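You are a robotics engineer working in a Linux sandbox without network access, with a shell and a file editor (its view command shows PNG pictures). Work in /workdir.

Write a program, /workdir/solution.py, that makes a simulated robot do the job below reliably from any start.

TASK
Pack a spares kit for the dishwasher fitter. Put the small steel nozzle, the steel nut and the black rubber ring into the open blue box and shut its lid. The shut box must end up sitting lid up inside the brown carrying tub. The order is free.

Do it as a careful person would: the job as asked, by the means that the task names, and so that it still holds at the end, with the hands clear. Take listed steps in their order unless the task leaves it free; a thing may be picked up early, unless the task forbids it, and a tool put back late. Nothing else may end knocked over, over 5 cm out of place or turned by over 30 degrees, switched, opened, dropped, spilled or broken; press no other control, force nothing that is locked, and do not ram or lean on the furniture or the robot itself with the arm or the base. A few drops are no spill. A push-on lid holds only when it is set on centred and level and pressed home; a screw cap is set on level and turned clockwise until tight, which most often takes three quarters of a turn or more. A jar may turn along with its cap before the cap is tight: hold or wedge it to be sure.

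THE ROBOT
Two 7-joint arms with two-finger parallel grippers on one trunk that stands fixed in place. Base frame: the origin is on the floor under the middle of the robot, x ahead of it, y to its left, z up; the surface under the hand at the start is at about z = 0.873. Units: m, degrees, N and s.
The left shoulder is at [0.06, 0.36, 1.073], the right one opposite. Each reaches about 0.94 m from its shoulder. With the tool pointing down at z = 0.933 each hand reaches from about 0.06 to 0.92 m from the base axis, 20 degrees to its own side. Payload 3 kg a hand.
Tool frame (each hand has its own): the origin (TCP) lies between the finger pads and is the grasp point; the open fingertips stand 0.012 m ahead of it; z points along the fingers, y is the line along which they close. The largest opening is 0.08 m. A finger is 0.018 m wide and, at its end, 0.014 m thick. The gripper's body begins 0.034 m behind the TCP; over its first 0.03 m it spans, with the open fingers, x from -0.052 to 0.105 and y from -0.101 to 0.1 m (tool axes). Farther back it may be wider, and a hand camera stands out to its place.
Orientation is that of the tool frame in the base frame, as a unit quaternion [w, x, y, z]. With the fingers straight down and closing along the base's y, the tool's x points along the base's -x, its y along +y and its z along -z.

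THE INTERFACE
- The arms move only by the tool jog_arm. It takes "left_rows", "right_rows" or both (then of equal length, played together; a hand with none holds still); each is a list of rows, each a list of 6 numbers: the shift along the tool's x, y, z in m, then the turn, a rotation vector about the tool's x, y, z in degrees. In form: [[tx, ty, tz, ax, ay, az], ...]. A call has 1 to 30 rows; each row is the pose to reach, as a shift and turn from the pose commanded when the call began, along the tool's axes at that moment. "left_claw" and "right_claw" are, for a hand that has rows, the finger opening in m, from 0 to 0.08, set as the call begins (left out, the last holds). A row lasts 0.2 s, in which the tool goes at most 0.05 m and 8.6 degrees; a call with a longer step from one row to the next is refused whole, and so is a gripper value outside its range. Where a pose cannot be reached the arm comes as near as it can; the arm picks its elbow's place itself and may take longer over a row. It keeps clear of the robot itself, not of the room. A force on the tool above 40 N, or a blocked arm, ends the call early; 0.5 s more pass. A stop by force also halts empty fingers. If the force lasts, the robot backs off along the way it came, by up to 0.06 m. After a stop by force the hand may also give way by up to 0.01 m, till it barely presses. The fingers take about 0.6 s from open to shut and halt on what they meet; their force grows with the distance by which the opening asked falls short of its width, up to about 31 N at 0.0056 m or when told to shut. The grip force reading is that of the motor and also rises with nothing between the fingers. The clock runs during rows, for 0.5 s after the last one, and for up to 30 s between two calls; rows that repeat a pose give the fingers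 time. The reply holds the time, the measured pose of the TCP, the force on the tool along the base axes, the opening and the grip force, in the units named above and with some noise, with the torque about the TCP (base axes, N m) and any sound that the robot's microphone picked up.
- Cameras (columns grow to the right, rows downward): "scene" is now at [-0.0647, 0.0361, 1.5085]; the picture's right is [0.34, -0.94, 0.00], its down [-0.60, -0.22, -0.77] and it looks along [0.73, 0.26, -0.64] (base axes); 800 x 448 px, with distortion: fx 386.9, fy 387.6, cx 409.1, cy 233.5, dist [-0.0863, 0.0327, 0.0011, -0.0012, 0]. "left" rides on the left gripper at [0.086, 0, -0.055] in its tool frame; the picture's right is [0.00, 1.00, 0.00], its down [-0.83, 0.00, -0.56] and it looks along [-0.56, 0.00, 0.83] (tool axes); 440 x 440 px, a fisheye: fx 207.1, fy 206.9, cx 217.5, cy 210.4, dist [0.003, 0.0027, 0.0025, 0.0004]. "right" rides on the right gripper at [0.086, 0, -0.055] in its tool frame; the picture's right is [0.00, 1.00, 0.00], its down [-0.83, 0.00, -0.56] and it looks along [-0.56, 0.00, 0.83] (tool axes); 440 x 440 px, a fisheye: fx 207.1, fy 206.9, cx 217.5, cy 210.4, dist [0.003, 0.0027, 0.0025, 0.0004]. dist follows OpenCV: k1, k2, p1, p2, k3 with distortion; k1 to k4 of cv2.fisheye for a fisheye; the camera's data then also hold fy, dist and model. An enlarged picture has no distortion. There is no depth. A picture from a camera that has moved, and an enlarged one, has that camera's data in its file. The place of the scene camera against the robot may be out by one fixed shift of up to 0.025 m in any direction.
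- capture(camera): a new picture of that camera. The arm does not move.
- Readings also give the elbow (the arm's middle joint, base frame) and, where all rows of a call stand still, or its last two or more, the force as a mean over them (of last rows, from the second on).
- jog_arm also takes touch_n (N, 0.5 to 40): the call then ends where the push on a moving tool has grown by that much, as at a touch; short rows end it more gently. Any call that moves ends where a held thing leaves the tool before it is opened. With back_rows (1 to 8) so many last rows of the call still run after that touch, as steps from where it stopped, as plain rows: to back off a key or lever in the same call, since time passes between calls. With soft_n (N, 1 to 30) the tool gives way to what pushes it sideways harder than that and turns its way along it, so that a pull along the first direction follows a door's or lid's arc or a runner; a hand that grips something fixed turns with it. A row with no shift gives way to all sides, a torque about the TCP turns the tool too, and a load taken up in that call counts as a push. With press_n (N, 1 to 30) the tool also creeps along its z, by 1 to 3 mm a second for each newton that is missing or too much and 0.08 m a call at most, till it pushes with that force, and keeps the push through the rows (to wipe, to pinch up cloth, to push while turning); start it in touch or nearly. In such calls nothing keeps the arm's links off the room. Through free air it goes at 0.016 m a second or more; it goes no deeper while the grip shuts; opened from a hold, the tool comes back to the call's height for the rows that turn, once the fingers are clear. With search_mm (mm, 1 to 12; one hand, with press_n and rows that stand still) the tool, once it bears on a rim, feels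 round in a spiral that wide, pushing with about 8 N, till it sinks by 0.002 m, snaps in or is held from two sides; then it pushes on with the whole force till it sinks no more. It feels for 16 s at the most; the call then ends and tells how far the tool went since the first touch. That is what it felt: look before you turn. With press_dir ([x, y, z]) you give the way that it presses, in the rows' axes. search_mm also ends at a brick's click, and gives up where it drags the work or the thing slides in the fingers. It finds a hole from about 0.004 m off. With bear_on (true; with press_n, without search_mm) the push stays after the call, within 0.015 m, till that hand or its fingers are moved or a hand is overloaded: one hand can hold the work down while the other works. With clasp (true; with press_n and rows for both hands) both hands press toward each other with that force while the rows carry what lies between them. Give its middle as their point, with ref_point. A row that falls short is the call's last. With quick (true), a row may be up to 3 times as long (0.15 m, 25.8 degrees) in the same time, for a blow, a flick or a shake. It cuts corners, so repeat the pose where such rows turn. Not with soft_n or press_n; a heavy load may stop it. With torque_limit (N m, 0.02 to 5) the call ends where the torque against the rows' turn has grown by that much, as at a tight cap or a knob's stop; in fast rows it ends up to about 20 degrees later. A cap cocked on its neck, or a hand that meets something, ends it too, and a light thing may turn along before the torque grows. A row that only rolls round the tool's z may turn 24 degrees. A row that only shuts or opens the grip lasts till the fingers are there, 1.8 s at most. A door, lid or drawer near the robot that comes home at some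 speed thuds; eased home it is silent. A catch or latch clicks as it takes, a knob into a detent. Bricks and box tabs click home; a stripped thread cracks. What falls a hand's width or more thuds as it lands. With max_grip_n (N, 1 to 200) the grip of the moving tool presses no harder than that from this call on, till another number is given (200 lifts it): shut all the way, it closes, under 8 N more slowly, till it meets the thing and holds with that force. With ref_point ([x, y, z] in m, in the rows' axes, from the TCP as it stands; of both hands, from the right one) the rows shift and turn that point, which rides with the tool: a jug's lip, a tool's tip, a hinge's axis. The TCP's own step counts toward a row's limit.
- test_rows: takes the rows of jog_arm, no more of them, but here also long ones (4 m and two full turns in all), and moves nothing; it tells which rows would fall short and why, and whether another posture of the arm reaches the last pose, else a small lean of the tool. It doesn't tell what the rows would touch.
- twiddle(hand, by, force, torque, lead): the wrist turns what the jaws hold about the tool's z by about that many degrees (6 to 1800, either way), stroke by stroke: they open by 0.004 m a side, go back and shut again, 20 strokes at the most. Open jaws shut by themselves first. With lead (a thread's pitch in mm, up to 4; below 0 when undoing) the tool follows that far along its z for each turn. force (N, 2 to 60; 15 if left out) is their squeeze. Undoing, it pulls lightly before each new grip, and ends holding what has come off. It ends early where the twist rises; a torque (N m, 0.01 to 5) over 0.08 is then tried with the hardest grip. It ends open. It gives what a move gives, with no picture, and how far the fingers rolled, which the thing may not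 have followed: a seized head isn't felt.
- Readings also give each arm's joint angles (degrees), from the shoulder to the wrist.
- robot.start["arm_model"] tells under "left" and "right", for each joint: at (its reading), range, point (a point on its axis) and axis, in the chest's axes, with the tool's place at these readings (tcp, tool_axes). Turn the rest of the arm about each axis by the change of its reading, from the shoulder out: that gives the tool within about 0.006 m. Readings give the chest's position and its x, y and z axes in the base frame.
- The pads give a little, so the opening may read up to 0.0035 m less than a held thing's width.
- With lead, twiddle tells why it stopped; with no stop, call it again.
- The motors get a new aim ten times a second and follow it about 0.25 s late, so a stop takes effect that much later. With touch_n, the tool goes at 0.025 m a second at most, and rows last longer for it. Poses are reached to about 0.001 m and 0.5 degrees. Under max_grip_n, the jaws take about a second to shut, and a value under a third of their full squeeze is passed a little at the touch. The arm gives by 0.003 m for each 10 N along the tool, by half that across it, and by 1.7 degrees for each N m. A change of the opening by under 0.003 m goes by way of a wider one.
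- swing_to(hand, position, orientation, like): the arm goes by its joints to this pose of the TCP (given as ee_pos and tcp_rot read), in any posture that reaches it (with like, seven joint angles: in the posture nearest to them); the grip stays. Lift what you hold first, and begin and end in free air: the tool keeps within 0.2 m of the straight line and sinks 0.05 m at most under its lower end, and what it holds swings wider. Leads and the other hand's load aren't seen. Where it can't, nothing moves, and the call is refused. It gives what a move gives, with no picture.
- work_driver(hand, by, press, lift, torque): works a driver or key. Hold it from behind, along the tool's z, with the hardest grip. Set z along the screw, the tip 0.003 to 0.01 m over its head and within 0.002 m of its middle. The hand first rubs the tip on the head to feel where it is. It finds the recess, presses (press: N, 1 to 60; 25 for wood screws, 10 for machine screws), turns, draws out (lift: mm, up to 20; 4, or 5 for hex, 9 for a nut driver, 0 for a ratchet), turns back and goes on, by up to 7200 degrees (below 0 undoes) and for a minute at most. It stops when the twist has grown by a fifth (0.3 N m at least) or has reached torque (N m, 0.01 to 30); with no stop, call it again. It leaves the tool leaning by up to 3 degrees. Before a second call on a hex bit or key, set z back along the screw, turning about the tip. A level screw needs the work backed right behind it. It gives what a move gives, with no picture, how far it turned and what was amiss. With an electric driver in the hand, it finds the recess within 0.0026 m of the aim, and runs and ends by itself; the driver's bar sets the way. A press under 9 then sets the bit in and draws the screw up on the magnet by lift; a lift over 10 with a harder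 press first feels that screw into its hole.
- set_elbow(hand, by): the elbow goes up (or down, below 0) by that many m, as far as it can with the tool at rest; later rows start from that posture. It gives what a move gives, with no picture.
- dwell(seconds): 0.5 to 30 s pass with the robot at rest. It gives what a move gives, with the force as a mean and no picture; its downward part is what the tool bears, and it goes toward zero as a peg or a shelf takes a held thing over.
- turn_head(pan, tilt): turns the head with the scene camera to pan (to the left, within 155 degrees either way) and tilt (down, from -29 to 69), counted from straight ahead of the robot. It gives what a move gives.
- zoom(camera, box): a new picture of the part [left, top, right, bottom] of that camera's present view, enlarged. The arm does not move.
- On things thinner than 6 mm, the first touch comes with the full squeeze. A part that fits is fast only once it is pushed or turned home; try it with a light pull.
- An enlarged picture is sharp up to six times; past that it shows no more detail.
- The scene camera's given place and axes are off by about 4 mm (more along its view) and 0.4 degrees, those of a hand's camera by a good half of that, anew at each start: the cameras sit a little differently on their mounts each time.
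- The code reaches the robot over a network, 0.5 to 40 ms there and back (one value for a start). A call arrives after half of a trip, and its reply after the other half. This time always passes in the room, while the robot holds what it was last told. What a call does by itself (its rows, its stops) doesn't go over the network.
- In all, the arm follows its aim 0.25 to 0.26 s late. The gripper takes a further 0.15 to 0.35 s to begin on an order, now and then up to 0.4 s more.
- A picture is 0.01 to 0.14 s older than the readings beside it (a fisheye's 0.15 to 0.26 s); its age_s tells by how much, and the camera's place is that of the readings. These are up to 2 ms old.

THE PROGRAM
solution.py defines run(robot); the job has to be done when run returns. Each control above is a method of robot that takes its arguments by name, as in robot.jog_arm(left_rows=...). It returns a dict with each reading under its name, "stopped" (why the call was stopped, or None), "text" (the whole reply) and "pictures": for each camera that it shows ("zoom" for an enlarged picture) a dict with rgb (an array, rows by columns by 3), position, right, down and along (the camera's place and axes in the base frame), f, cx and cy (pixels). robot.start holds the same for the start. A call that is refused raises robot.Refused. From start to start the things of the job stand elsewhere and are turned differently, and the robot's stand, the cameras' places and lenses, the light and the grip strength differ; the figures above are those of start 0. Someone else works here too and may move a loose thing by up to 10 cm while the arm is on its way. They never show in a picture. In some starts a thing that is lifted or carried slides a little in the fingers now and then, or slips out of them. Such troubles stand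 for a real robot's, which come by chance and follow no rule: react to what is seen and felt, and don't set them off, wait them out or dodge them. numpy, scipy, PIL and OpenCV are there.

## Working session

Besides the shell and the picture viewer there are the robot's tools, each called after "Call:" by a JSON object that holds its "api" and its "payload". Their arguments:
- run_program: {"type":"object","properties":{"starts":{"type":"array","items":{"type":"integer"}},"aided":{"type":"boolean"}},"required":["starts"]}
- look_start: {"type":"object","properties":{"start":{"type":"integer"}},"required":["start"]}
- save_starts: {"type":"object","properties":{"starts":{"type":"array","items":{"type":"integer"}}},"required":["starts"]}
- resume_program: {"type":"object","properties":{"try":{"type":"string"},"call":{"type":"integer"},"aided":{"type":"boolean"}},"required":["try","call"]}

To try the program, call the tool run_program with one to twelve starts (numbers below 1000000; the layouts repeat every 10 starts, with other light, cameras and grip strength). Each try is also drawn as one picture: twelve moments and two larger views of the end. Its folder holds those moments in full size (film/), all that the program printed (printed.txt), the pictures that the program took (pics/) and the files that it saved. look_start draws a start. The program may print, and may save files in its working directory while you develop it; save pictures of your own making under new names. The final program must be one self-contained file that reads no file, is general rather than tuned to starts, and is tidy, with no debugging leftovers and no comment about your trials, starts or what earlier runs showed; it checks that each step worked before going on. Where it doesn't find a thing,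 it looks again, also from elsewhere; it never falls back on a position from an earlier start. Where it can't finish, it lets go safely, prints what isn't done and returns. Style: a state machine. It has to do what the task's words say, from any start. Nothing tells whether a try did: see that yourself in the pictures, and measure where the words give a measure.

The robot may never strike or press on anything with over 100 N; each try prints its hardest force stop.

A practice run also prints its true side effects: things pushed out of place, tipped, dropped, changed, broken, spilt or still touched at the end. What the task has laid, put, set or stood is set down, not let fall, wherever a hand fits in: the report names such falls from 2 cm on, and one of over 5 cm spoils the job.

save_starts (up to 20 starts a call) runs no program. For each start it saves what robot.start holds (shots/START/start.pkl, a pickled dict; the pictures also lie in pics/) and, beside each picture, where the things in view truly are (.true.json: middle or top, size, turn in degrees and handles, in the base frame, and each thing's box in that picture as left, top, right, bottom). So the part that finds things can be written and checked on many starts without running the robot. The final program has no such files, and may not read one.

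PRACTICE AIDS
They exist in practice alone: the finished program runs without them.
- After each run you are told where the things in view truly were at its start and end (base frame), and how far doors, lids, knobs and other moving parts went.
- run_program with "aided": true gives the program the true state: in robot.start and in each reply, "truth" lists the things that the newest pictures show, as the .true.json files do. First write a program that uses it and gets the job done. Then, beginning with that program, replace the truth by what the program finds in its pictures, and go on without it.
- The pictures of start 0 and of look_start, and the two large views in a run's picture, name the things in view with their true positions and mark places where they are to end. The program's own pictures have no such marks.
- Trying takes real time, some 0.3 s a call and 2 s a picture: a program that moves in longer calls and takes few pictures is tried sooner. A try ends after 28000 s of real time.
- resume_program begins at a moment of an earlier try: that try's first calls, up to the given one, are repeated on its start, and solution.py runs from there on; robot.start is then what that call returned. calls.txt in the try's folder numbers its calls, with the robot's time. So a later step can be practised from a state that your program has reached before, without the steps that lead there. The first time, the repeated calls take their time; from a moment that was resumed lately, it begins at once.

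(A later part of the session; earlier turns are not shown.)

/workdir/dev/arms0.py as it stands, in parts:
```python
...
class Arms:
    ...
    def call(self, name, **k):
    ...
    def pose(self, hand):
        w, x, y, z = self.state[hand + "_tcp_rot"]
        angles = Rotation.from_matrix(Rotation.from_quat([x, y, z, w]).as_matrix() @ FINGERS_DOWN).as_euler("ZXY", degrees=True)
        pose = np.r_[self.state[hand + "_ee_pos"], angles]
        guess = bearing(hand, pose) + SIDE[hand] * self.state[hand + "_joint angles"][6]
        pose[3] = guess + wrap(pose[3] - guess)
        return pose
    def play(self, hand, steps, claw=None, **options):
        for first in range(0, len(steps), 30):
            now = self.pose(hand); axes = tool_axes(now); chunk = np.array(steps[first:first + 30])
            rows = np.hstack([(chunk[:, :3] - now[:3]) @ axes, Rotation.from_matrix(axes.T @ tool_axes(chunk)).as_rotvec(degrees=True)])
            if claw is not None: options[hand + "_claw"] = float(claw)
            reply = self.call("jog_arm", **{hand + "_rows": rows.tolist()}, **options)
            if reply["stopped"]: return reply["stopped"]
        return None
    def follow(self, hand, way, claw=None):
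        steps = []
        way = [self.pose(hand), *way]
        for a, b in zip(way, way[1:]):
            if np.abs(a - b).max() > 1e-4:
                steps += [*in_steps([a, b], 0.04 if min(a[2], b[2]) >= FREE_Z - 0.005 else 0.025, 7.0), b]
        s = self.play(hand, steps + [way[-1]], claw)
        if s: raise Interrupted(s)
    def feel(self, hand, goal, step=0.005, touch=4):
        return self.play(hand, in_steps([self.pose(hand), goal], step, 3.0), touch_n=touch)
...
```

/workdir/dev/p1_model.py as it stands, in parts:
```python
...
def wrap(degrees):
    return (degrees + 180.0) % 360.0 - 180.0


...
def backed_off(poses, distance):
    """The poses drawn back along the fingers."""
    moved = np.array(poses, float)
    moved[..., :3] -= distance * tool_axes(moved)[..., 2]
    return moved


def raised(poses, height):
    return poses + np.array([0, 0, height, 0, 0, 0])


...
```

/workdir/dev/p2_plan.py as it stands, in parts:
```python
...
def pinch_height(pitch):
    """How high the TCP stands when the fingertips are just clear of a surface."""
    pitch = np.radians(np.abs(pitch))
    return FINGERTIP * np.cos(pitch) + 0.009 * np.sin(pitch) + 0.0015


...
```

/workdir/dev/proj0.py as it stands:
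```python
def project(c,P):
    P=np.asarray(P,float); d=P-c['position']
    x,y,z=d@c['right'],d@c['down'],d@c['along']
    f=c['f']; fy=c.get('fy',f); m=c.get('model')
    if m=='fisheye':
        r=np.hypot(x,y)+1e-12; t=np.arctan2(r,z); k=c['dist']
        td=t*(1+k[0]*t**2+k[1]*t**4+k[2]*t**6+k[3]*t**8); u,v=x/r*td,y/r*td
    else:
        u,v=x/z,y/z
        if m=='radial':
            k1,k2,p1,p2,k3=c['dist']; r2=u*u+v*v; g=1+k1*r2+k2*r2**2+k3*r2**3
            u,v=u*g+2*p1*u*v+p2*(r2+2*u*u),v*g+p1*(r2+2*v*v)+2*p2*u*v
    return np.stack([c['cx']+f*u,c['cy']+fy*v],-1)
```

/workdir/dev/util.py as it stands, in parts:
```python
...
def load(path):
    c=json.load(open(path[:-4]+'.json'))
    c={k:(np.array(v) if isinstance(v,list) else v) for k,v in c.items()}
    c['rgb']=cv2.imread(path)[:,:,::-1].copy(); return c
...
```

View /workdir/pics/log.png

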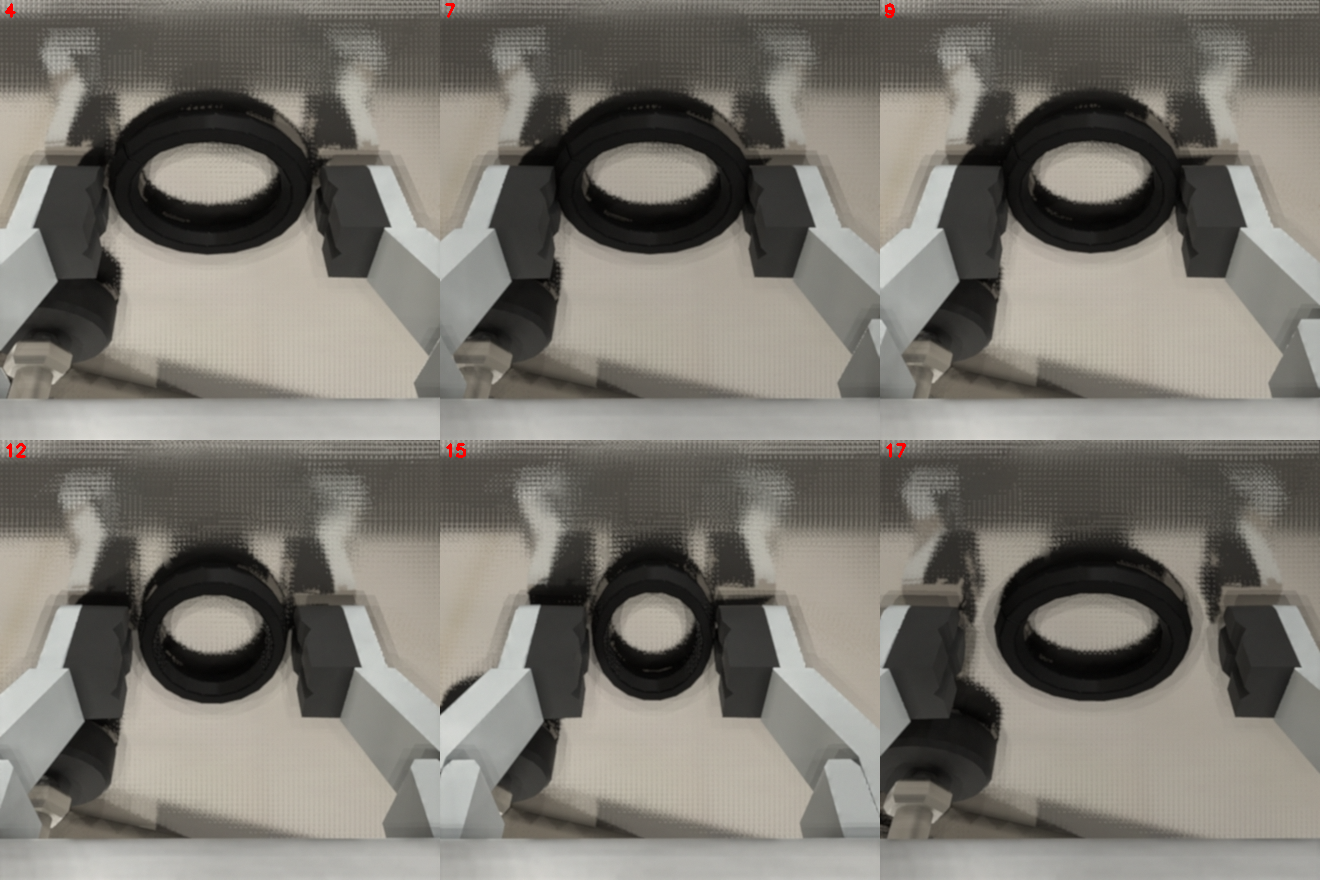

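```bash
cd /workdir; cat > dev/e5.py <<'E'
def run(robot):
    a = Arms(robot)
    h='right'
    import builtins
    P=builtins.print
    globals()['print']=lambda *x,**k: None
    rng=np.random.default_rng(0)
    try:
        a.follow(h,[raised(a.pose(h),0.05)],0.066)
        for n in range(18):
            w=(0.040,0.037,0.034)[n%3]
            a.call('capture',camera=h)
            c=a.T['drain seal']['centre']; y0=a.T['drain seal']['yaw']
            take=np.array([c[0]+rng.normal()*0.002,c[1]+rng.normal()*0.002,0.873+0.0135+rng.uniform(0,0.002),rng.uniform(-20,60),0,0])
            a.follow(h,[raised(take,0.05),raised(take,0.02)],0.066); a.feel(h,raised(take,0.003)); a.feel(h,take,0.001)
            s1=a.play(h,[a.pose(h)]*5,w)
            f0=(a.state[h+'_grip_width'],a.state[h+'_finger_force'])
            msg=''
            try:
                a.follow(h,[raised(take,0.06)]); f1=(a.state[h+'_grip_width'],a.state[h+'_finger_force'])
                leave=np.array([0.7,-0.3,0.8865,rng.uniform(-20,60),0,0])
                a.follow(h,[np.array([0.62,-0.22,0.95,10,0,0]),raised(leave,0.06)]); f2=(a.state[h+'_grip_width'],a.state[h+'_finger_force'])
                a.call('capture',camera=h); z=a.T['drain seal']
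                a.follow(h,[raised(leave,0.02)]); a.feel(h,raised(leave,-0.002),0.002)
            except Interrupted as e: msg=str(e)[:80]; f1=f2=z=None
            a.play(h,[a.pose(h)]*4,0.06); wo=a.state[h+'_grip_width']
            a.follow(h,[raised(a.pose(h),0.05)])
            P(n,w,round(wrap(take[3]-y0)%60),s1 and s1[:70],f0,f1,f2,z and (np.round(np.array(z['centre'])-raised(leave,0.06)[:3],3).tolist(),z['tilt']),wo,msg)
    finally: pickle.dump(a.log, open('log.pkl', 'wb'))
E
cat dev/p1_model.py dev/p2_plan.py dev/proj0.py dev/arms0.py dev/e5.py > solution.py
```

```text
(no output)
```

Call:
{"api": "resume_program", "payload": {"try": "010_start1", "call": 33, "aided": true}}

```text
start 1: the program ran to its end; ended at 407 s after 217 calls; force stops 0; side effects: none; picture: runs/012_start1/film.png
truly, at the start (base frame, m): rinse nozzle middle [0.554, -0.099, 0.885], turned -155.0 degrees; lunch box middle [0.744, -0.11, 0.894], turned 53.0 degrees; wash arm nut middle [0.556, -0.351, 0.881], turned -78.0 degrees; drain seal middle [0.748, -0.417, 0.876], turned -98.0 degrees; clearing tub middle [0.634, 0.369, 0.938], turned 179.0 degrees; lunch box lid middle [0.655, -0.043, 0.983], turned to 105.0 degrees (shut 0.0, open 105.0)
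truly, at the end (base frame, m): rinse nozzle middle [0.554, -0.099, 0.885], turned -155.0 degrees; lunch box middle [0.62, 0.001, 0.894], turned -30.0 degrees; wash arm nut middle [0.556, -0.351, 0.881], turned -78.0 degrees; drain seal middle [0.697, -0.303, 0.876], turned 111.0 degrees; clearing tub middle [0.634, 0.369, 0.938], turned 179.0 degrees; lunch box lid middle [0.676, 0.098, 0.983], turned to 105.0 degrees (shut 0.0, open 105.0); levelling foot middle [0.82, -0.43, 0.894], turned -90.0 degrees
truly, parts that move: lunch box lid turns from 0 (shut) to 105 (open) degrees: 105 at the start, 105 to 105 on the way, 105 at the end
0 0.04 19 None (0.0403, 0.8) (0.0402, 0.2) (0.0402, 0.8) ([0.0, -0.001, -0.01], 1) 0.06 
1 0.037 56 None (0.0375, 0.9) (0.0374, 0.1) (0.0374, 0.2) ([0.068, 0.078, -0.07], 0) 0.0602 
2 0.034 13 None (0.034, 2.3) (0.034, 0.0) (0.034, 0.1) ([0.069, 0.078, -0.07], 0) 0.0598 
3 0.04 32 None (0.0401, 0.9) (0.0401, 0.5) (0.0401, 0.6) ([0.002, 0.0, -0.009], 0) 0.0597 
4 0.037 51 None (0.0377, 0.0) (0.0377, 0.6) (0.0377, 0.2) ([0.0, -0.002, -0.01], 0) 0.0604 
5 0.034 3 None (0.033, 2.0) (0.0342, 0.1) (0.0342, 0.1) ([0.0, -0.002, -0.07], 0) 0.06 
6 0.04 5 None (0.0404, 0.4) (0.0404, 0.4) (0.0404, 0.0) ([0.001, 0.001, -0.01], 0) 0.0602 
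7 0.037 34 None (0.0364, 1.9) (0.0374, 0.1) (0.0374, 0.1) ([0.003, -0.001, -0.07], 0) 0.0603 
8 0.034 46 None (0.0333, 1.8) (0.0333, 0.0) (0.0333, 0.1) ([0.01, 0.002, -0.07], 0) 0.0596 
9 0.04 47 None (0.0399, 1.7) (0.04, 0.7) (0.04, 0.6) ([0.002, 0.001, -0.011], 0) 0.0597 
10 0.037 48 None (0.0374, 0.7) (0.0371, 0.1) (0.0371, 0.1) ([-0.001, -0.002, -0.07], 0) 0.0596 
11 0.034 8 None (0.0345, 1.7) (0.0341, 1.3) (0.0341, 0.8) ([-0.004, 0.001, -0.012], 0) 0.0601 
12 0.04 42 None (0.0385, 1.4) (0.0399, 0.1) (0.0399, 0.1) ([-0.003, 0.0, -0.07], 0) 0.0595 
13 0.037 27 None (0.0372, 1.5) (0.0367, 0.0) (0.0367, 0.1) ([-0.003, 0.002, -0.07], 0) 0.0594 
14 0.034 13 None (0.0346, 2.2) (0.0346, 1.7) (0.0346, 1.7) ([0.0, 0.0, -0.012], 0) 0.0604 
15 0.04 41 None (0.0398, 0.3) (0.0398, 0.8) (0.0398, 0.2) ([-0.006, -0.003, -0.012], 0) 0.0599 
16 0.037 20 None (0.0374, 2.1) (0.0374, 1.6) (0.0374, 1.6) ([-0.003, -0.001, -0.011], 0) 0.0606 
17 0.034 53 None (0.0333, 1.7) (0.0345, 0.1) (0.0345, 0.0) ([-0.003, -0.004, -0.07], 0) 0.0602
```

```bash
cd /workdir; cat > dev/e5.py <<'E'
def run(robot):
    a = Arms(robot)
    h='right'
    import builtins
    P=builtins.print
    globals()['print']=lambda *x,**k: None
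    rng=np.random.default_rng(1)
    try:
        a.follow(h,[raised(a.pose(h),0.05)],0.066)
        for n in range(32):
            w=(0.043,0.041,0.039,0.037)[n%4]
            a.call('capture',camera=h)
            c=a.T['drain seal']['centre']; y0=a.T['drain seal']['yaw']
            take=np.array([c[0]+rng.normal()*0.0015,c[1]+rng.normal()*0.0015,0.873+0.0135,rng.uniform(-20,60),0,0])
            a.follow(h,[raised(take,0.05),raised(take,0.02)],0.066); a.feel(h,raised(take,0.002)); a.feel(h,raised(take,-0.005),0.0007,3)
            zt=a.pose(h)[2]
            s1=a.play(h,[a.pose(h)]*5,w)
            f0=(a.state[h+'_grip_width'],a.state[h+'_finger_force'],a.state[h+'_mean force'][2])
            msg=''
            try:
                a.follow(h,[raised(take,0.06)]); f1=(a.state[h+'_finger_force'])
                leave=np.array([0.7,-0.3,0.8865,rng.uniform(-20,60),0,0])
                a.follow(h,[np.array([0.62,-0.22,0.95,10,0,0]),raised(leave,0.06)]); f2=(a.state[h+'_finger_force'])
                a.call('capture',camera=h); z=a.T['drain seal']
                a.follow(h,[raised(leave,0.02)]); a.feel(h,raised(leave,-0.002),0.002)
            except Interrupted as e: msg=str(e)[:80]; f1=f2=z=None
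            a.play(h,[a.pose(h)]*4,0.06); wo=a.state[h+'_grip_width']
            a.follow(h,[raised(a.pose(h),0.05)])
            P(n,w,round(wrap(take[3]-y0)%60),zt,s1 and s1[:70],f0,f1,f2,z and (np.round(np.array(z['centre'])-raised(leave,0.06)[:3],3).tolist(),z['tilt']),wo,msg)
    finally: pickle.dump(a.log, open('log.pkl', 'wb'))
E
cat dev/p1_model.py dev/p2_plan.py dev/proj0.py dev/arms0.py dev/e5.py > solution.py
```

```text
(no output)
```

Call:
{"api": "resume_program", "payload": {"try": "010_start1", "call": 33, "aided": true}}

```text
start 1: the program ran to its end; ended at 700 s after 385 calls; force stops 4, the hardest at 40 N; side effects: none; picture: runs/013_start1/film.png
truly, at the start (base frame, m): rinse nozzle middle [0.554, -0.099, 0.885], turned -155.0 degrees; lunch box middle [0.744, -0.11, 0.894], turned 53.0 degrees; wash arm nut middle [0.556, -0.351, 0.881], turned -78.0 degrees; drain seal middle [0.748, -0.417, 0.876], turned -98.0 degrees; clearing tub middle [0.634, 0.369, 0.938], turned 179.0 degrees; lunch box lid middle [0.655, -0.043, 0.983], turned to 105.0 degrees (shut 0.0, open 105.0)
truly, at the end (base frame, m): rinse nozzle middle [0.554, -0.099, 0.885], turned -155.0 degrees; lunch box middle [0.62, 0.001, 0.894], turned -30.0 degrees; wash arm nut middle [0.556, -0.351, 0.881], turned -78.0 degrees; drain seal middle [0.694, -0.301, 0.876], turned -47.0 degrees; clearing tub middle [0.634, 0.369, 0.938], turned 179.0 degrees; lunch box lid middle [0.676, 0.098, 0.983], turned to 105.0 degrees (shut 0.0, open 105.0); levelling foot middle [0.82, -0.43, 0.894], turned -90.0 degrees
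truly, parts that move: lunch box lid turns from 0 (shut) to 105 (open) degrees: 105 at the start, 105 to 105 on the way, 105 at the end
 (0.0377, 1.1, 0.05) 1.5 1.5 ([0.001, 0.0, -0.008], 180) 0.0589 
4 0.043 0 0.8853 None (0.0425, 0.1, 0.04) 0.0 0.0 ([0.001, 0.001, -0.07], 180) 0.0606 
5 0.041 23 0.8853 None (0.056, 0.0, -0.09) 0.1 0.0 ([-0.004, -0.003, -0.07], 180) 0.0594 
6 0.039 21 0.8854 None (0.0388, 1.4, 0.06) 1.0 0.9 ([0.006, 0.001, -0.008], 180) 0.0429 
7 0.037 3 0.8854 None (0.0372, 0.6, 0.44) 0.6 0.8 ([0.004, 0.002, -0.009], 180) 0.0599 
8 0.043 28 0.8855 None (0.0433, 0.7, 0.58) 0.6 0.2 ([-0.001, 0.001, -0.009], 180) 0.0599 
9 0.041 31 0.8854 None (0.0409, 1.0, 0.21) 1.4 0.8 ([0.0, 0.0, -0.008], 180) 0.0442 
10 0.039 1 0.8854 None (0.0387, 0.1, 0.14) 0.0 0.0 ([-0.016, -0.003, -0.07], 180) 0.0598 
11 0.037 41 0.8854 None (0.0372, 2.0, 0.36) 1.3 1.6 ([-0.001, 0.001, -0.008], 180) 0.0602 
12 0.043 34 0.8853 None (0.0434, 0.8, -0.01) 0.0 0.1 ([-0.019, 0.028, -0.07], 0) 0.0599 
13 0.041 48 0.8852 None (0.0412, 0.6, 0.23) 0.5 0.2 ([0.0, -0.001, -0.009], 0) 0.0602 
14 0.039 19 0.8853 None (0.0391, 0.7, 0.19) 1.3 0.6 ([0.0, 0.0, -0.008], 1) 0.06 
15 0.037 52 0.8853 None (0.0374, 0.7, 0.16) 0.4 1.0 ([0.0, 0.0, -0.008], 0) 0.0599 
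16 0.043 37 0.8855 None (0.0434, 0.5, 0.23) 0.1 0.2 ([0.0, 0.0, -0.008], 0) 0.0599 
17 0.041 13 0.8855 None (0.0411, 0.3, 0.46) 0.3 0.2 ([0.002, 0.003, -0.008], 0) 0.0598 
18 0.039 1 0.8853 None (0.0386, 0.8, 0.54) 0.2 0.2 ([0.002, 0.0, -0.014], 30) 0.0596 
19 0.037 18 0.8854 None (0.0371, 1.3, 0.12) 1.5 1.6 ([0.001, 0.001, -0.01], 1) 0.0601 
20 0.043 41 0.8853 None (0.0426, 0.0, 0.18) 0.1 0.3 ([-0.001, -0.001, -0.009], 0) 0.0604 
21 0.041 48 0.8854 None (0.0317, 1.6, 0.13) 0.0 0.1 ([-0.003, 0.001, -0.07], 0) 0.06 
22 0.039 52 0.8853 None (0.0392, 0.4, 0.06) 0.1 0.7 ([0.002, 0.0, -0.009], 0) 0.06 
23 0.037 5 0.8855 None (0.0376, 0.1, 0.3) 0.5 0.8 ([-0.001, 0.0, -0.009], 0) 0.0602 
24 0.043 51 0.8852 None (0.0436, 0.2, 0.09) 0.7 0.3 ([0.0, 0.0, -0.008], 0) 0.0601 
25 0.041 51 0.8852 None (0.0411, 0.3, 0.12) 0.0 0.4 ([0.0, 0.0, -0.008], 0) 0.0595 
26 0.039 4 0.8853 None (0.0392, 0.2, 0.26) 0.3 0.0 ([-0.001, -0.001, -0.01], 0) 0.06 
27 0.037 49 0.8854 None (0.0376, 0.4, 0.02) 0.3 0.6 ([-0.006, 0.0, -0.008], 0) 0.0604 
28 0.043 50 0.8854 None (0.0427, 0.6, -0.05) 0.4 0.6 ([0.002, 0.0, -0.009], 1) 0.0592 
29 0.041 59 0.8853 None (0.0408, 0.4, 0.16) 0.1 0.1 ([-0.007, 0.0, -0.07], 0) 0.0596 
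30 0.039 49 0.8855 None (0.0388, 0.4, 0.6) 0.5 0.3 ([-0.008, -0.001, -0.009], 0) 0.0507 
31 0.037 42 0.8853 None (0.0369, 1.3, 0.28) 1.2 0.7 ([-0.007, -0.001, -0.009], 0) 0.0601
```

```bash
cd /workdir; head -5 runs/013_start1/printed.txt; python3 - <<'E'
import pickle
L=pickle.load(open('runs/013_start1/log.pkl','rb'))
t0=0
for i,(n,k,r) in enumerate(L):
    if n!='jog_arm': continue
    odd = (r['stopped'] and 'as much as was asked' not in r['stopped']) or ('right_claw' in k and abs(k['right_claw']-r['right_grip_width'])>0.002)
    if odd:
        for j in (i-1,i,i+1):
            n2,k2,r2=L[j]
            if n2=='jog_arm': print(j,r2['t'],{a:(b if 'rows' not in a else len(b)) for a,b in k2.items()},r2['right_ee_pos'],r2['right_contact_force'],r2['right_grip_width'],r2['right_finger_force'],(r2['stopped'] or '')[:200])
        print()
E
```

```text
0 0.043 30 0.8854 None (0.0434, 0.8, 0.4) 0.0 0.1 ([0.047, -0.074, -0.07], 180) 0.0603 
1 0.041 13 0.8852 None (0.0409, 0.6, 0.32) 0.7 0.7 ([0.0, 0.0, -0.009], 180) 0.0594 
2 0.039 39 0.8855 None (0.0388, 1.1, 0.27) 1.1 0.6 ([-0.001, 0.0, -0.009], 180) 0.0592 
3 0.037 21 0.8855 None (0.0377, 1.1, 0.05) 1.5 1.5 ([0.001, 0.0, -0.008], 180) 0.0589 
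4 0.043 0 0.8853 None (0.0425, 0.1, 0.04) 0.0 0.0 ([0.001, 0.001, -0.07], 180) 0.0606 
65 152.0 {'right_rows': 11, 'touch_n': 3} [0.7007, -0.2992, 0.8853] [0.6, 0.1, -0.3] 0.0663 0.0 stopped in row 9 (right hand): the force on the tool changed by as much as was asked; the commanded pose now lies on the row's line, as far along as the tool got
66 154.8 {'right_rows': 5, 'right_claw': 0.041} [0.7007, -0.2991, 0.8854] [0.3, 0.2, -0.6] 0.056 0.0 
67 156.3 {'right_rows': 5} [0.7013, -0.2995, 0.9465] [0.0, 0.5, -0.1] 0.0407 0.1 

83 184.0 {'right_rows': 12, 'touch_n': 4} [0.7003, -0.3005, 0.8853] [-0.3, -0.5, 1.2] 0.0388 1.0 
84 185.0 {'right_rows': 4, 'right_claw': 0.06} [0.7002, -0.3003, 0.8854] [-1.8, 1.0, 2.7] 0.0429 2.5 stopped in row 1 (right hand): the force on the tool passed its limit at 40 N (the readings are from after the stop); the commanded pose is now the measured one
85 186.5 {'right_rows': 5} [0.7002, -0.3, 0.9351] [0.7, -0.2, 0.0] 0.0418 0.5 

119 246.8 {'right_rows': 11, 'touch_n': 4} [0.7006, -0.3008, 0.8856] [-0.5, -0.5, 1.9] 0.0409 1.0 
120 247.9 {'right_rows': 4, 'right_claw': 0.06} [0.7006, -0.3008, 0.8856] [0.4, -0.9, 0.6] 0.0442 0.1 stopped in row 1 (right hand): the force on the tool passed its limit at 40 N (the readings are from after the stop); the commanded pose is now the measured one
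121 249.4 {'right_rows': 5} [0.6999, -0.301, 0.9355] [0.1, 0.3, -0.2] 0.0441 0.5 

257 481.1 {'right_rows': 10, 'touch_n': 3} [0.7015, -0.2982, 0.8854] [0.0, -0.5, -0.4] 0.0663 0.0 stopped in row 8 (right hand): the force on the tool changed by as much as was asked; the commanded pose now lies on the row's line, as far along as the tool got
258 483.8 {'right_rows': 5, 'right_claw': 0.041} [0.7015, -0.2992, 0.8856] [-0.7, -0.2, -0.2] 0.0317 1.6 
259 485.3 {'right_rows': 5} [0.7005, -0.2988, 0.9466] [-0.2, 0.5, -0.6] 0.0412 0.0 

287 535.8 {'right_rows': 12, 'touch_n': 4} [0.6997, -0.3, 0.8854] [-1.4, 0.4, 0.7] 0.0373 0.3 
288 536.9 {'right_rows': 4, 'right_claw': 0.06} [0.6995, -0.2999, 0.8854] [0.7, 0.0, 0.1] 0.0602 0.0 stopped in row 1 (right hand): the force on the tool passed its limit at 40 N (the readings are from after the stop); the commanded pose is now the measured one
289 538.4 {'right_rows': 5} [0.6999, -0.2999, 0.9355] [0.0, -0.7, 0.7] 0.0585 0.0 

371 678.0 {'right_rows': 12, 'touch_n': 4} [0.7008, -0.3003, 0.8854] [0.6, 0.7, 2.2] 0.0388 0.7 
372 678.9 {'right_rows': 4, 'right_claw': 0.06} [0.7002, -0.2992, 0.8852] [-0.3, 0.0, 2.2] 0.0507 0.1 stopped in row 1 (right hand): the force on the tool passed its limit at 40 N (the readings are from after the stop); the commanded pose is now the measured one
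373 680.4 {'right_rows': 5} [0.7003, -0.2996, 0.9352] [-0.3, 0.2, 0.0] 0.0506 0.1 
```

```bash
cd /workdir; cat > dev/e5.py <<'E'
def run(robot):
    a = Arms(robot)
    h='right'
    import builtins
    P=builtins.print
    globals()['print']=lambda *x,**k: None
    rng=np.random.default_rng(2)
    def jaws(w):
        for i in range(4):
            s=a.play(h,[a.pose(h)]*4,w if i==0 else None)
            if abs(a.state[h+'_grip_width']-w)<0.0012: break
        return i, s and s[:60]
    try:
        a.follow(h,[raised(a.pose(h),0.05)],0.066)
        for n in range(42):
            w=(0.037,0.035,0.033)[n%3]; pitch=0 if n<27 else 12*(-1)**n
            a.call('capture',camera=h)
            c=a.T['drain seal']['centre']; y0=a.T['drain seal']['yaw']
            take=np.array([c[0]+rng.normal()*0.0015,c[1]+rng.normal()*0.0015,0.873+pinch_height(pitch),rng.uniform(-20,60),0,pitch])
            a.follow(h,[backed_off(take,0.05),backed_off(take,0.02)],0.066); a.feel(h,backed_off(take,0.002)); a.feel(h,raised(take,-0.005),0.0007,2.5)
            zt=a.pose(h)[2]
            s1=jaws(w)
            f0=(a.state[h+'_grip_width'],a.state[h+'_finger_force'],a.state[h+'_mean force'][2])
            msg=''
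            try:
                a.follow(h,[raised(take,0.06)]); f1=(a.state[h+'_finger_force'])
                leave=np.array([0.7,-0.3,take[2],rng.uniform(-20,60),0,pitch])
                a.follow(h,[np.array([0.62,-0.22,0.95,10,0,pitch]),raised(leave,0.06)]); f2=(a.state[h+'_finger_force'])
                a.call('capture',camera=h); z=a.T['drain seal']
                a.follow(h,[raised(leave,0.02)]); a.feel(h,raised(leave,0.001),0.003)
            except Interrupted as e: msg=str(e)[:80]; f1=f2=z=None
            s2=jaws(0.06); wo=a.state[h+'_grip_width']
            a.follow(h,[raised(a.pose(h),0.05)])
            P(n,w,pitch,round(wrap(take[3]-y0)%60),zt,s1,f0,f1,f2,z and (round(z['centre'][2]-raised(leave,0.06)[2],3),z['tilt']),s2,wo,msg)
    finally: pickle.dump(a.log, open('log.pkl', 'wb'))
E
cat dev/p1_model.py dev/p2_plan.py dev/proj0.py dev/arms0.py dev/e5.py > solution.py
```

```text
(no output)
```

Call:
{"api": "resume_program", "payload": {"try": "010_start1", "call": 33, "aided": true}}

```text
start 1: the program ran to its end; ended at 1079 s after 601 calls; force stops 0; side effects: seal is still touched; picture: runs/014_start1/film.png
truly, at the start (base frame, m): rinse nozzle middle [0.554, -0.099, 0.885], turned -155.0 degrees; lunch box middle [0.744, -0.11, 0.894], turned 53.0 degrees; wash arm nut middle [0.556, -0.351, 0.881], turned -78.0 degrees; drain seal middle [0.748, -0.417, 0.876], turned -98.0 degrees; clearing tub middle [0.634, 0.369, 0.938], turned 179.0 degrees; lunch box lid middle [0.655, -0.043, 0.983], turned to 105.0 degrees (shut 0.0, open 105.0)
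truly, at the end (base frame, m): rinse nozzle middle [0.554, -0.099, 0.885], turned -155.0 degrees; lunch box middle [0.62, 0.001, 0.894], turned -30.0 degrees; wash arm nut middle [0.556, -0.351, 0.881], turned -78.0 degrees; drain seal middle [0.701, -0.297, 0.93], turned 58.0 degrees; clearing tub middle [0.634, 0.369, 0.938], turned 179.0 degrees; lunch box lid middle [0.676, 0.098, 0.983], turned to 105.0 degrees (shut 0.0, open 105.0); levelling foot middle [0.82, -0.43, 0.894], turned -90.0 degrees
truly, parts that move: lunch box lid turns from 0 (shut) to 105 (open) degrees: 105 at the start, 105 to 105 on the way, 105 at the end
 2.6 2.7 (np.float64(-0.008), 0) (0, None) 0.0598 
18 0.037 0 53 0.8854 (0, None) (0.0373, 1.0, 0.41) 0.5 0.7 (np.float64(-0.008), 0) (0, None) 0.0603 
19 0.035 0 13 0.8853 (0, None) (0.0339, 1.2, 0.23) 0.0 0.1 (np.float64(-0.07), 0) (0, None) 0.0602 
20 0.033 0 23 0.8854 (0, None) (0.0328, 3.7, 0.22) 0.1 0.0 (np.float64(-0.07), 0) (0, None) 0.06 
21 0.037 0 7 0.8853 (0, None) (0.0372, 0.9, 0.41) 1.2 1.1 (np.float64(-0.011), 1) (0, None) 0.0598 
22 0.035 0 32 0.8853 (0, None) (0.0345, 2.0, 0.21) 0.1 0.1 (np.float64(-0.07), 0) (0, None) 0.0596 
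23 0.033 0 25 0.8856 (0, None) (0.0339, 3.5, 0.29) 2.9 2.5 (np.float64(-0.008), 0) (0, None) 0.0598 
24 0.037 0 60 0.8855 (0, None) (0.0372, 0.5, 0.36) 0.9 0.3 (np.float64(-0.008), 1) (0, None) 0.0603 
25 0.035 0 48 0.8853 (3, None) (0.0279, 0.0, 0.41) 0.1 0.0 (np.float64(-0.009), 0) (3, None) 0.0288 
26 0.033 0 4 0.8859 (3, None) (0.0291, 0.1, -0.09) 0.0 0.0 (np.float64(-0.008), 1) (3, None) 0.0293 
27 0.037 -12 30 0.89 (3, None) (0.0294, 0.1, -0.21) 0.1 0.0 (np.float64(-0.009), 12) (3, None) 0.0295 
28 0.035 12 32 0.8897 (3, None) (0.0296, 0.0, 0.06) 0.2 0.1 (np.float64(-0.008), 12) (3, None) 0.0303 
29 0.033 -12 45 0.8898 (3, None) (0.0303, 0.1, 0.02) 0.0 0.0 (np.float64(-0.011), 12) (3, None) 0.0304 
30 0.037 12 24 0.8897 (3, None) (0.0305, 0.1, -0.07) 0.1 0.1 (np.float64(-0.009), 12) (3, None) 0.0304 
31 0.035 -12 8 0.8899 (3, None) (0.031, 0.0, -0.1) 0.2 0.1 (np.float64(-0.01), 12) (3, None) 0.0311 
32 0.033 12 45 0.8902 (3, None) (0.0309, 0.0, 0.09) 0.0 0.2 (np.float64(-0.01), 12) (3, None) 0.0312 
33 0.037 -12 28 0.89 (3, None) (0.0311, 0.0, 0.41) 0.1 0.1 (np.float64(-0.009), 12) (3, None) 0.0312 
34 0.035 12 26 0.8901 (3, None) (0.0311, 0.1, 0.01) 0.0 0.2 (np.float64(-0.009), 12) (3, None) 0.0312 
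35 0.033 -12 45 0.89 (3, None) (0.0317, 0.2, -0.01) 0.1 0.0 (np.float64(-0.009), 12) (3, None) 0.0316 
36 0.037 12 48 0.8902 (3, None) (0.0317, 0.1, -0.09) 0.1 0.0 (np.float64(-0.008), 12) (3, None) 0.032 
37 0.035 -12 10 0.8903 (3, None) (0.032, 0.0, 0.21) 0.0 0.0 (np.float64(-0.009), 12) (3, None) 0.0321 
38 0.033 12 16 0.8902 (0, None) (0.0322, 0.0, -0.09) 0.0 0.1 (np.float64(-0.01), 12) (3, None) 0.032 
39 0.037 -12 17 0.8901 (3, None) (0.0323, 0.1, -0.03) 0.0 0.1 (np.float64(-0.009), 12) (3, None) 0.0323 
40 0.035 12 20 0.8903 (3, None) (0.0324, 0.1, 0.04) 0.1 0.0 (np.float64(-0.011), 12) (3, None) 0.0324 
41 0.033 -12 13 0.8905 (0, None) (0.0324, 0.0, -0.04) 0.0 0.1 (np.float64(-0.011), 12) (3, None) 0.0325
```

```bash
cd /workdir; head -16 runs/014_start1/printed.txt
```

```text
0 0.037 0 23 0.8853 (0, None) (0.0378, 1.7, 0.33) 0.9 1.7 (np.float64(-0.009), 0) (0, None) 0.0605 
1 0.035 0 30 0.8853 (0, None) (0.0345, 3.6, 0.16) 0.0 0.0 (np.float64(-0.07), 0) (0, None) 0.0602 
2 0.033 0 60 0.8857 (0, None) (0.0319, 0.3, 0.47) 0.1 0.1 (np.float64(-0.07), 0) (0, None) 0.0604 
3 0.037 0 50 0.8853 (0, None) (0.0373, 0.4, 0.15) 1.0 1.0 (np.float64(-0.009), 0) (0, None) 0.0604 
4 0.035 0 39 0.8854 (0, None) (0.0345, 2.0, 0.2) 0.1 0.1 (np.float64(-0.07), 0) (0, None) 0.0596 
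5 0.033 0 21 0.8854 (0, None) (0.0338, 3.0, 1.09) 3.0 2.4 (np.float64(-0.009), 0) (0, None) 0.0598 
6 0.037 0 57 0.8855 (0, None) (0.0373, 0.7, 0.32) 0.9 0.9 (np.float64(-0.009), 0) (0, None) 0.0599 
7 0.035 0 21 0.8851 (0, None) (0.0361, 1.6, 0.36) 2.0 1.8 (np.float64(-0.009), 0) (0, None) 0.0597 
8 0.033 0 1 0.8854 (0, None) (0.0333, 1.7, 0.64) 1.2 1.1 (np.float64(-0.009), 0) (0, None) 0.0607 
9 0.037 0 37 0.8852 (0, None) (0.0371, 1.6, 0.23) 1.5 1.3 (np.float64(-0.009), 0) (0, None) 0.0602 
10 0.035 0 9 0.8855 (0, None) (0.0354, 1.2, 0.12) 0.9 0.9 (np.float64(-0.009), 1) (0, None) 0.0604 
11 0.033 0 6 0.8855 (0, None) (0.0328, 1.3, 0.24) 0.1 0.1 (np.float64(-0.07), 0) (0, None) 0.0597 
12 0.037 0 12 0.8854 (0, None) (0.0373, 1.4, 0.31) 0.6 1.0 (np.float64(-0.008), 0) (0, None) 0.0601 
13 0.035 0 60 0.8857 (0, None) (0.0354, 0.8, 0.13) 0.9 1.0 (np.float64(-0.01), 0) (0, None) 0.0602 
14 0.033 0 15 0.8854 (0, None) (0.0318, 1.4, 0.34) 0.0 0.1 (np.float64(-0.07), 0) (0, None) 0.0605 
15 0.037 0 19 0.8854 (0, None) (0.0369, 1.7, 0.3) 1.5 1.0 (np.float64(-0.008), 0) (0, None) 0.0598 
```

```bash
cd /workdir; python3 - <<'E'
import pickle
for run in ('011','012','013','014'):
    L=pickle.load(open(f'runs/{run}_start1/log.pkl','rb'))
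    t=L[0][2]['t']; out=[]
    for i,(n,k,r) in enumerate(L):
        if n=='jog_arm' and 'right_claw' in k and len(k['right_rows'])<=5 and (run=='011' or k['right_claw']<0.05) and (run!='014' or i<330):
            out.append(f"{k['right_claw']*1000:.0f}>{r['right_grip_width']*1000:.1f}/{r['right_finger_force']}/{r['t']-t-0.2*len(k['right_rows'])-0.5:.1f}s")
        t=r['t']
    print(run,' '.join(out))
    out=[];t=L[0][2]['t']
    for i,(n,k,r) in enumerate(L):
        if n=='jog_arm' and 'right_claw' in k and len(k['right_rows'])<=5 and k['right_claw']==0.06 and (run!='014' or i<330):
            out.append(f"{r['right_grip_width']*1000:.1f}/{r['t']-t-0.2*len(k['right_rows'])-0.5:.1f}s")
        t=r['t']
    print('  open',' '.join(out))
E
```

```text
Traceback (most recent call last):
  File "<stdin>", line 8, in <module>
KeyError: 't'
```

```bash
cd /workdir; python3 - <<'E'
import pickle
for run in ('011','012','013','014'):
    L=pickle.load(open(f'runs/{run}_start1/log.pkl','rb'))
    t=L[0][2]['t']; out=[]; o2=[]
    for i,(n,k,r) in enumerate(L):
        if n=='jog_arm' and 'right_claw' in k and len(k['right_rows'])<=5 and (run!='014' or i<330):
            s=f"{k['right_claw']*1000:.0f}>{r['right_grip_width']*1000:.1f}/{r['right_finger_force']}/{r['t']-t-0.2*len(k['right_rows'])-0.5:.1f}s"
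            (out if run=='011' or k['right_claw']<0.05 else o2).append(s)
        t=r.get('t',t)
    print(run,' '.join(out)); print('   open',' '.join(o2))
E
```

```text
011 56>55.8/0.1/0.2s 52>52.0/0.0/0.0s 49>48.9/0.0/0.5s 46>45.9/0.1/0.6s 43>43.1/0.6/0.0s 40>39.8/0.6/1.0s 37>36.7/2.7/1.2s 34>34.4/1.4/0.5s 31>30.7/2.6/0.6s 28>29.2/3.7/0.2s 60>60.1/0.1/0.5s
   open 
012 40>40.3/0.8/0.4s 37>37.5/0.9/4.8s 34>34.0/2.3/1.1s 40>40.1/0.9/0.4s 37>37.7/0.0/0.4s 34>33.0/2.0/1.1s 40>40.4/0.4/4.9s 37>36.4/1.9/1.3s 34>33.3/1.8/1.0s 40>39.9/1.7/0.4s 37>37.4/0.7/0.4s 34>34.5/1.7/0.5s 40>38.5/1.4/1.3s 37>37.2/1.5/0.4s 34>34.6/2.2/0.4s 40>39.8/0.3/1.6s 37>37.4/2.1/0.4s 34>33.3/1.7/1.2s
   open 66>65.8/0.0/0.0s 60>60.0/0.2/0.5s 60>60.2/0.1/0.5s 60>59.8/0.1/0.4s 60>59.7/0.0/0.4s 60>60.4/0.0/0.4s 60>60.0/0.0/0.4s 60>60.2/0.1/0.4s 60>60.3/0.1/0.4s 60>59.6/0.0/0.6s 60>59.7/0.0/0.4s 60>59.6/0.1/0.4s 60>60.1/0.1/0.4s 60>59.5/0.0/0.4s 60>59.4/0.0/0.4s 60>60.4/0.1/0.5s 60>59.9/0.1/0.5s 60>60.6/0.0/0.4s 60>60.2/0.0/0.4s
013 43>43.4/0.8/0.4s 41>40.9/0.6/0.4s 39>38.8/1.1/0.7s 37>37.7/1.1/0.7s 43>42.5/0.1/0.4s 41>56.0/0.0/1.3s 39>38.8/1.4/0.4s 37>37.2/0.6/0.5s 43>43.3/0.7/4.9s 41>40.9/1.0/0.8s 39>38.7/0.1/1.2s 37>37.2/2.0/0.4s 43>43.4/0.8/0.9s 41>41.2/0.6/0.4s 39>39.1/0.7/0.4s 37>37.4/0.7/0.6s 43>43.4/0.5/0.5s 41>41.1/0.3/0.4s 39>38.6/0.8/0.5s 37>37.1/1.3/0.4s 43>42.6/0.0/0.4s 41>31.7/1.6/1.2s 39>39.2/0.4/0.6s 37>37.6/0.1/4.9s 43>43.6/0.2/0.5s 41>41.1/0.3/1.4s 39>39.2/0.2/0.5s 37>37.6/0.4/0.5s 43>42.7/0.6/1.1s 41>40.8/0.4/0.4s 39>38.8/0.4/0.4s 37>36.9/1.3/0.5s
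   open 66>65.8/0.0/0.0s 60>60.3/0.0/0.5s 60>59.4/0.1/0.5s 60>59.2/0.0/0.6s 60>58.9/0.0/0.2s 60>60.6/0.1/0.5s 60>59.4/0.1/0.2s 60>42.9/2.5/-0.3s 60>59.9/0.2/0.4s 60>59.9/0.0/0.4s 60>44.2/0.1/-0.2s 60>59.8/0.1/0.5s 60>60.2/0.1/0.5s 60>59.9/0.1/0.4s 60>60.2/0.0/0.5s 60>60.0/0.2/0.9s 60>59.9/0.1/0.5s 60>59.9/0.1/0.4s 60>59.8/0.1/0.4s 60>59.6/0.0/0.4s 60>60.1/0.0/0.4s 60>60.4/0.0/0.4s 60>60.0/0.0/0.4s 60>60.0/0.0/0.4s 60>60.2/0.0/-0.2s 60>60.1/0.1/0.4s 60>59.5/0.0/0.4s 60>60.0/0.0/0.6s 60>60.4/0.0/0.4s 60>59.2/0.1/0.4s 60>59.6/0.1/0.4s 60>50.7/0.1/-0.4s 60>60.1/0.1/0.2s
014 37>37.8/1.7/0.4s 35>34.5/3.6/1.0s 33>31.9/0.3/1.1s 37>37.3/0.4/1.3s 35>34.5/2.0/1.2s 33>33.8/3.0/0.5s 37>37.3/0.7/0.7s 35>36.1/1.6/0.5s 33>33.3/1.7/0.7s 37>37.1/1.6/1.3s 35>35.4/1.2/0.7s 33>32.8/1.3/1.3s 37>37.3/1.4/0.5s 35>35.4/0.8/0.6s 33>31.8/1.4/0.9s 37>36.9/1.7/0.5s 35>35.8/2.1/0.7s 33>34.2/2.9/0.4s 37>37.3/1.0/0.6s 35>33.9/1.2/1.5s 33>32.8/3.7/1.2s 37>37.2/0.9/0.4s 35>34.5/2.0/1.0s 33>33.9/3.5/0.7s 37>37.2/0.5/0.4s 35>27.9/6.4/1.2s 33>29.1/0.1/0.1s
   open 66>65.8/0.0/0.0s 60>60.5/0.0/0.4s 60>60.2/0.1/0.8s 60>60.4/0.0/0.4s 60>60.4/0.1/0.4s 60>59.6/0.1/0.5s 60>59.8/0.0/0.6s 60>59.9/0.0/0.4s 60>59.7/0.2/0.5s 60>60.7/0.0/0.4s 60>60.2/0.0/0.4s 60>60.4/0.0/0.4s 60>59.7/0.0/0.5s 60>60.1/0.1/0.4s 60>60.2/0.0/0.4s 60>60.5/0.0/0.4s 60>59.8/0.1/0.4s 60>59.9/0.0/0.4s 60>59.8/0.1/0.5s 60>60.3/0.1/0.2s 60>60.2/0.0/0.5s 60>60.0/0.1/0.4s 60>59.8/0.1/0.2s 60>59.6/0.0/0.4s 60>59.8/0.0/0.5s 60>60.3/0.0/0.5s 60>28.6/0.1/4.9s
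```

```bash
cd /workdir; cat > dev/e5.py <<'E'
def run(robot):
    a = Arms(robot)
    h='right'
    import builtins
    P=builtins.print
    globals()['print']=lambda *x,**k: None
    rng=np.random.default_rng(3)
    def jaws(w,f):
        out=[]
        for i in range(6):
            t=a.state['t']
            s=a.play(h,[a.pose(h)]*4,w if i==0 else None,**({'max_grip_n':f} if i==0 else {}))
            out.append(f"{a.state[h+'_grip_width']*1000:.1f}/{a.state[h+'_finger_force']}/{a.state['t']-t:.1f}s"+(' STOP '+s[-70:] if s else ''))
            if abs(a.state[h+'_grip_width']-w)<0.0012 or (i and w<0.05 and abs(last-a.state[h+'_grip_width'])<0.0006): break
            last=a.state[h+'_grip_width']
        return ' '.join(out)
    try:
        a.follow(h,[raised(a.pose(h),0.05)],0.066)
        for n in range(24):
            w,f=((0.037,1.5),(0.037,3),(0.0,1),(0.0,2))[n%4]; pitch=0
            a.call('capture',camera=h)
            c=a.T['drain seal']['centre']; y0=a.T['drain seal']['yaw']
            take=np.array([c[0]+rng.normal()*0.0015,c[1]+rng.normal()*0.0015,0.873+pinch_height(pitch),rng.uniform(-20,60),0,pitch])
            a.follow(h,[backed_off(take,0.05),backed_off(take,0.02)]); a.feel(h,backed_off(take,0.002)); a.feel(h,raised(take,-0.005),0.0007,2.5)
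            s1=jaws(w,f)
            msg=''
            try:
                a.follow(h,[raised(take,0.06)]); f1=(a.state[h+'_grip_width'],a.state[h+'_finger_force'])
                leave=np.array([0.7,-0.3,take[2],rng.uniform(-20,60),0,pitch])
                a.follow(h,[np.array([0.62,-0.22,0.95,10,0,pitch]),raised(leave,0.06)]); f2=(a.state[h+'_finger_force'])
                a.call('capture',camera=h); z=a.T['drain seal']
                a.follow(h,[raised(leave,0.02)]); a.feel(h,raised(leave,0.001),0.003)
            except Interrupted as e: msg=str(e)[:80]; f1=f2=z=None
            s2=jaws(0.062,200)
            a.follow(h,[raised(a.pose(h),0.05)])
            P(n,w,f,round(wrap(take[3]-y0)%60),s1,'|',f1,f2,z and z['centre'][2]>0.9,'|',s2,msg)
            if a.state[h+'_grip_width']<0.05: break
    finally: pickle.dump(a.log, open('log.pkl', 'wb'))
E
cat dev/p1_model.py dev/p2_plan.py dev/proj0.py dev/arms0.py dev/e5.py > solution.py
```

```text
(no output)
```

Call:
{"api": "resume_program", "payload": {"try": "010_start1", "call": 33, "aided": true}}

```text
start 1: the program ran to its end; ended at 577 s after 306 calls; force stops 0; side effects: none; picture: runs/015_start1/film.png
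truly, at the start (base frame, m): rinse nozzle middle [0.554, -0.099, 0.885], turned -155.0 degrees; lunch box middle [0.744, -0.11, 0.894], turned 53.0 degrees; wash arm nut middle [0.556, -0.351, 0.881], turned -78.0 degrees; drain seal middle [0.748, -0.417, 0.876], turned -98.0 degrees; clearing tub middle [0.634, 0.369, 0.938], turned 179.0 degrees; lunch box lid middle [0.655, -0.043, 0.983], turned to 105.0 degrees (shut 0.0, open 105.0)
truly, at the end (base frame, m): rinse nozzle middle [0.554, -0.099, 0.885], turned -155.0 degrees; lunch box middle [0.62, 0.001, 0.894], turned -30.0 degrees; wash arm nut middle [0.556, -0.351, 0.881], turned -78.0 degrees; drain seal middle [0.7, -0.3, 0.876], turned 95.0 degrees; clearing tub middle [0.634, 0.369, 0.938], turned 179.0 degrees; lunch box lid middle [0.676, 0.098, 0.983], turned to 105.0 degrees (shut 0.0, open 105.0); levelling foot middle [0.82, -0.43, 0.894], turned -90.0 degrees
truly, parts that move: lunch box lid turns from 0 (shut) to 105 (open) degrees: 105 at the start, 105 to 105 on the way, 105 at the end
0 0.037 1.5 22 36.0/1.8/5.2s STOP e held thing left the tool; the commanded pose is now the measured one | (0.0376, 0.0) 0.1 False | 61.9/0.1/1.7s 
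1 0.037 3 54 37.1/0.5/5.0s | (0.0371, 1.0) 0.5 True | 61.8/0.0/1.7s 
2 0.0 1 18 36.0/1.8/3.3s 36.0/1.8/1.3s | (0.036, 1.3) 2.0 True | 62.1/0.0/1.7s 
3 0.0 2 34 36.0/2.4/3.1s 36.0/1.8/1.3s | (0.036, 1.9) 1.6 True | 62.5/0.0/1.7s 
4 0.037 1.5 14 40.4/1.1/4.2s 35.1/2.1/1.0s STOP e held thing left the tool; the commanded pose is now the measured one 35.3/1.8/1.9s | (0.0375, 0.1) 0.0 False | 62.2/0.0/1.8s 
5 0.037 3 40 36.6/1.3/3.8s | (0.0368, 1.5) 1.8 True | 61.9/0.0/1.8s 
6 0.0 1 54 34.7/1.2/3.4s 34.7/1.0/1.3s | (0.0347, 1.7) 1.6 True | 61.7/0.1/1.8s 
7 0.0 2 29 34.0/2.6/3.0s 34.0/2.9/1.3s | (0.034, 2.8) 3.1 True | 62.0/0.0/1.8s 
8 0.037 1.5 39 37.3/2.2/3.6s | (0.0372, 1.5) 1.4 True | 62.2/0.1/1.7s 
9 0.037 3 48 35.9/1.2/4.0s | (0.0377, 0.1) 0.0 False | 61.8/0.0/1.7s 
10 0.0 1 54 32.0/2.1/3.1s 32.0/2.1/1.4s | (0.032, 1.9) 2.3 True | 62.1/0.0/1.7s 
11 0.0 2 1 32.4/1.7/4.3s 32.4/2.1/1.4s | (0.0322, 2.0) 1.5 True | 62.6/0.1/1.7s 
12 0.037 1.5 31 37.9/1.7/4.7s STOP e held thing left the tool; the commanded pose is now the measured one | (0.0379, 0.6) 1.4 True | 62.0/0.0/1.7s 
13 0.037 3 30 36.8/1.7/2.9s | (0.0373, 0.0) 0.0 False | 62.5/0.1/2.1s 
14 0.0 1 9 35.6/1.0/3.1s 35.6/1.1/1.3s | (0.0356, 0.7) 1.3 True | 62.5/0.1/1.7s 
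15 0.0 2 48 32.0/1.7/3.6s 32.0/2.2/1.3s | (0.032, 2.0) 3.0 True | 62.2/0.0/1.8s 
16 0.037 1.5 21 30.1/7.2/4.3s STOP e held thing left the tool; the commanded pose is now the measured one 37.9/1.6/1.3s | (0.0379, 1.3) 1.5 True | 61.8/0.2/1.5s 
17 0.037 3 9 37.0/0.9/3.8s | (0.037, 1.0) 0.8 True | 61.6/0.0/1.7s 
18 0.0 1 9 33.2/1.5/3.7s 33.2/1.1/1.3s | (0.0332, 1.5) 1.5 True | 62.1/0.0/1.7s 
19 0.0 2 56 29.0/3.7/7.5s 27.5/6.2/1.8s 29.9/3.5/1.4s 29.9/3.5/1.3s | (0.0299, 3.2) 3.3 True | 61.6/0.1/1.8s 
20 0.037 1.5 53 37.5/0.3/3.4s | (0.0362, 0.1) 0.1 False | 62.2/0.1/1.7s 
21 0.037 3 38 35.8/2.0/3.5s | (0.0369, 0.1) 0.2 False | 61.8/0.1/1.8s 
22 0.0 1 30 39.8/0.9/4.3s 39.8/1.9/1.3s | (0.0398, 1.3) 0.9 True | 61.8/0.0/1.7s 
23 0.0 2 21 36.2/1.9/3.2s 36.2/1.8/1.3s | (0.0362, 1.8) 2.1 True | 62.3/0.1/1.8s
```

```bash
cd /workdir; sed -i 's/for n in range(24):/for n in range(44):/; s/w,f=((0.037,1.5),(0.037,3),(0.0,1),(0.0,2))\[n%4\]; pitch=0/w,f=0.0,1; pitch=0 if n<30 else 12*(-1)**n/; s/default_rng(3)/default_rng(4)/; s/P(n,w,f,/P(n,pitch,/' dev/e5.py; cat dev/p1_model.py dev/p2_plan.py dev/proj0.py dev/arms0.py dev/e5.py > solution.py
```

```text
(no output)
```

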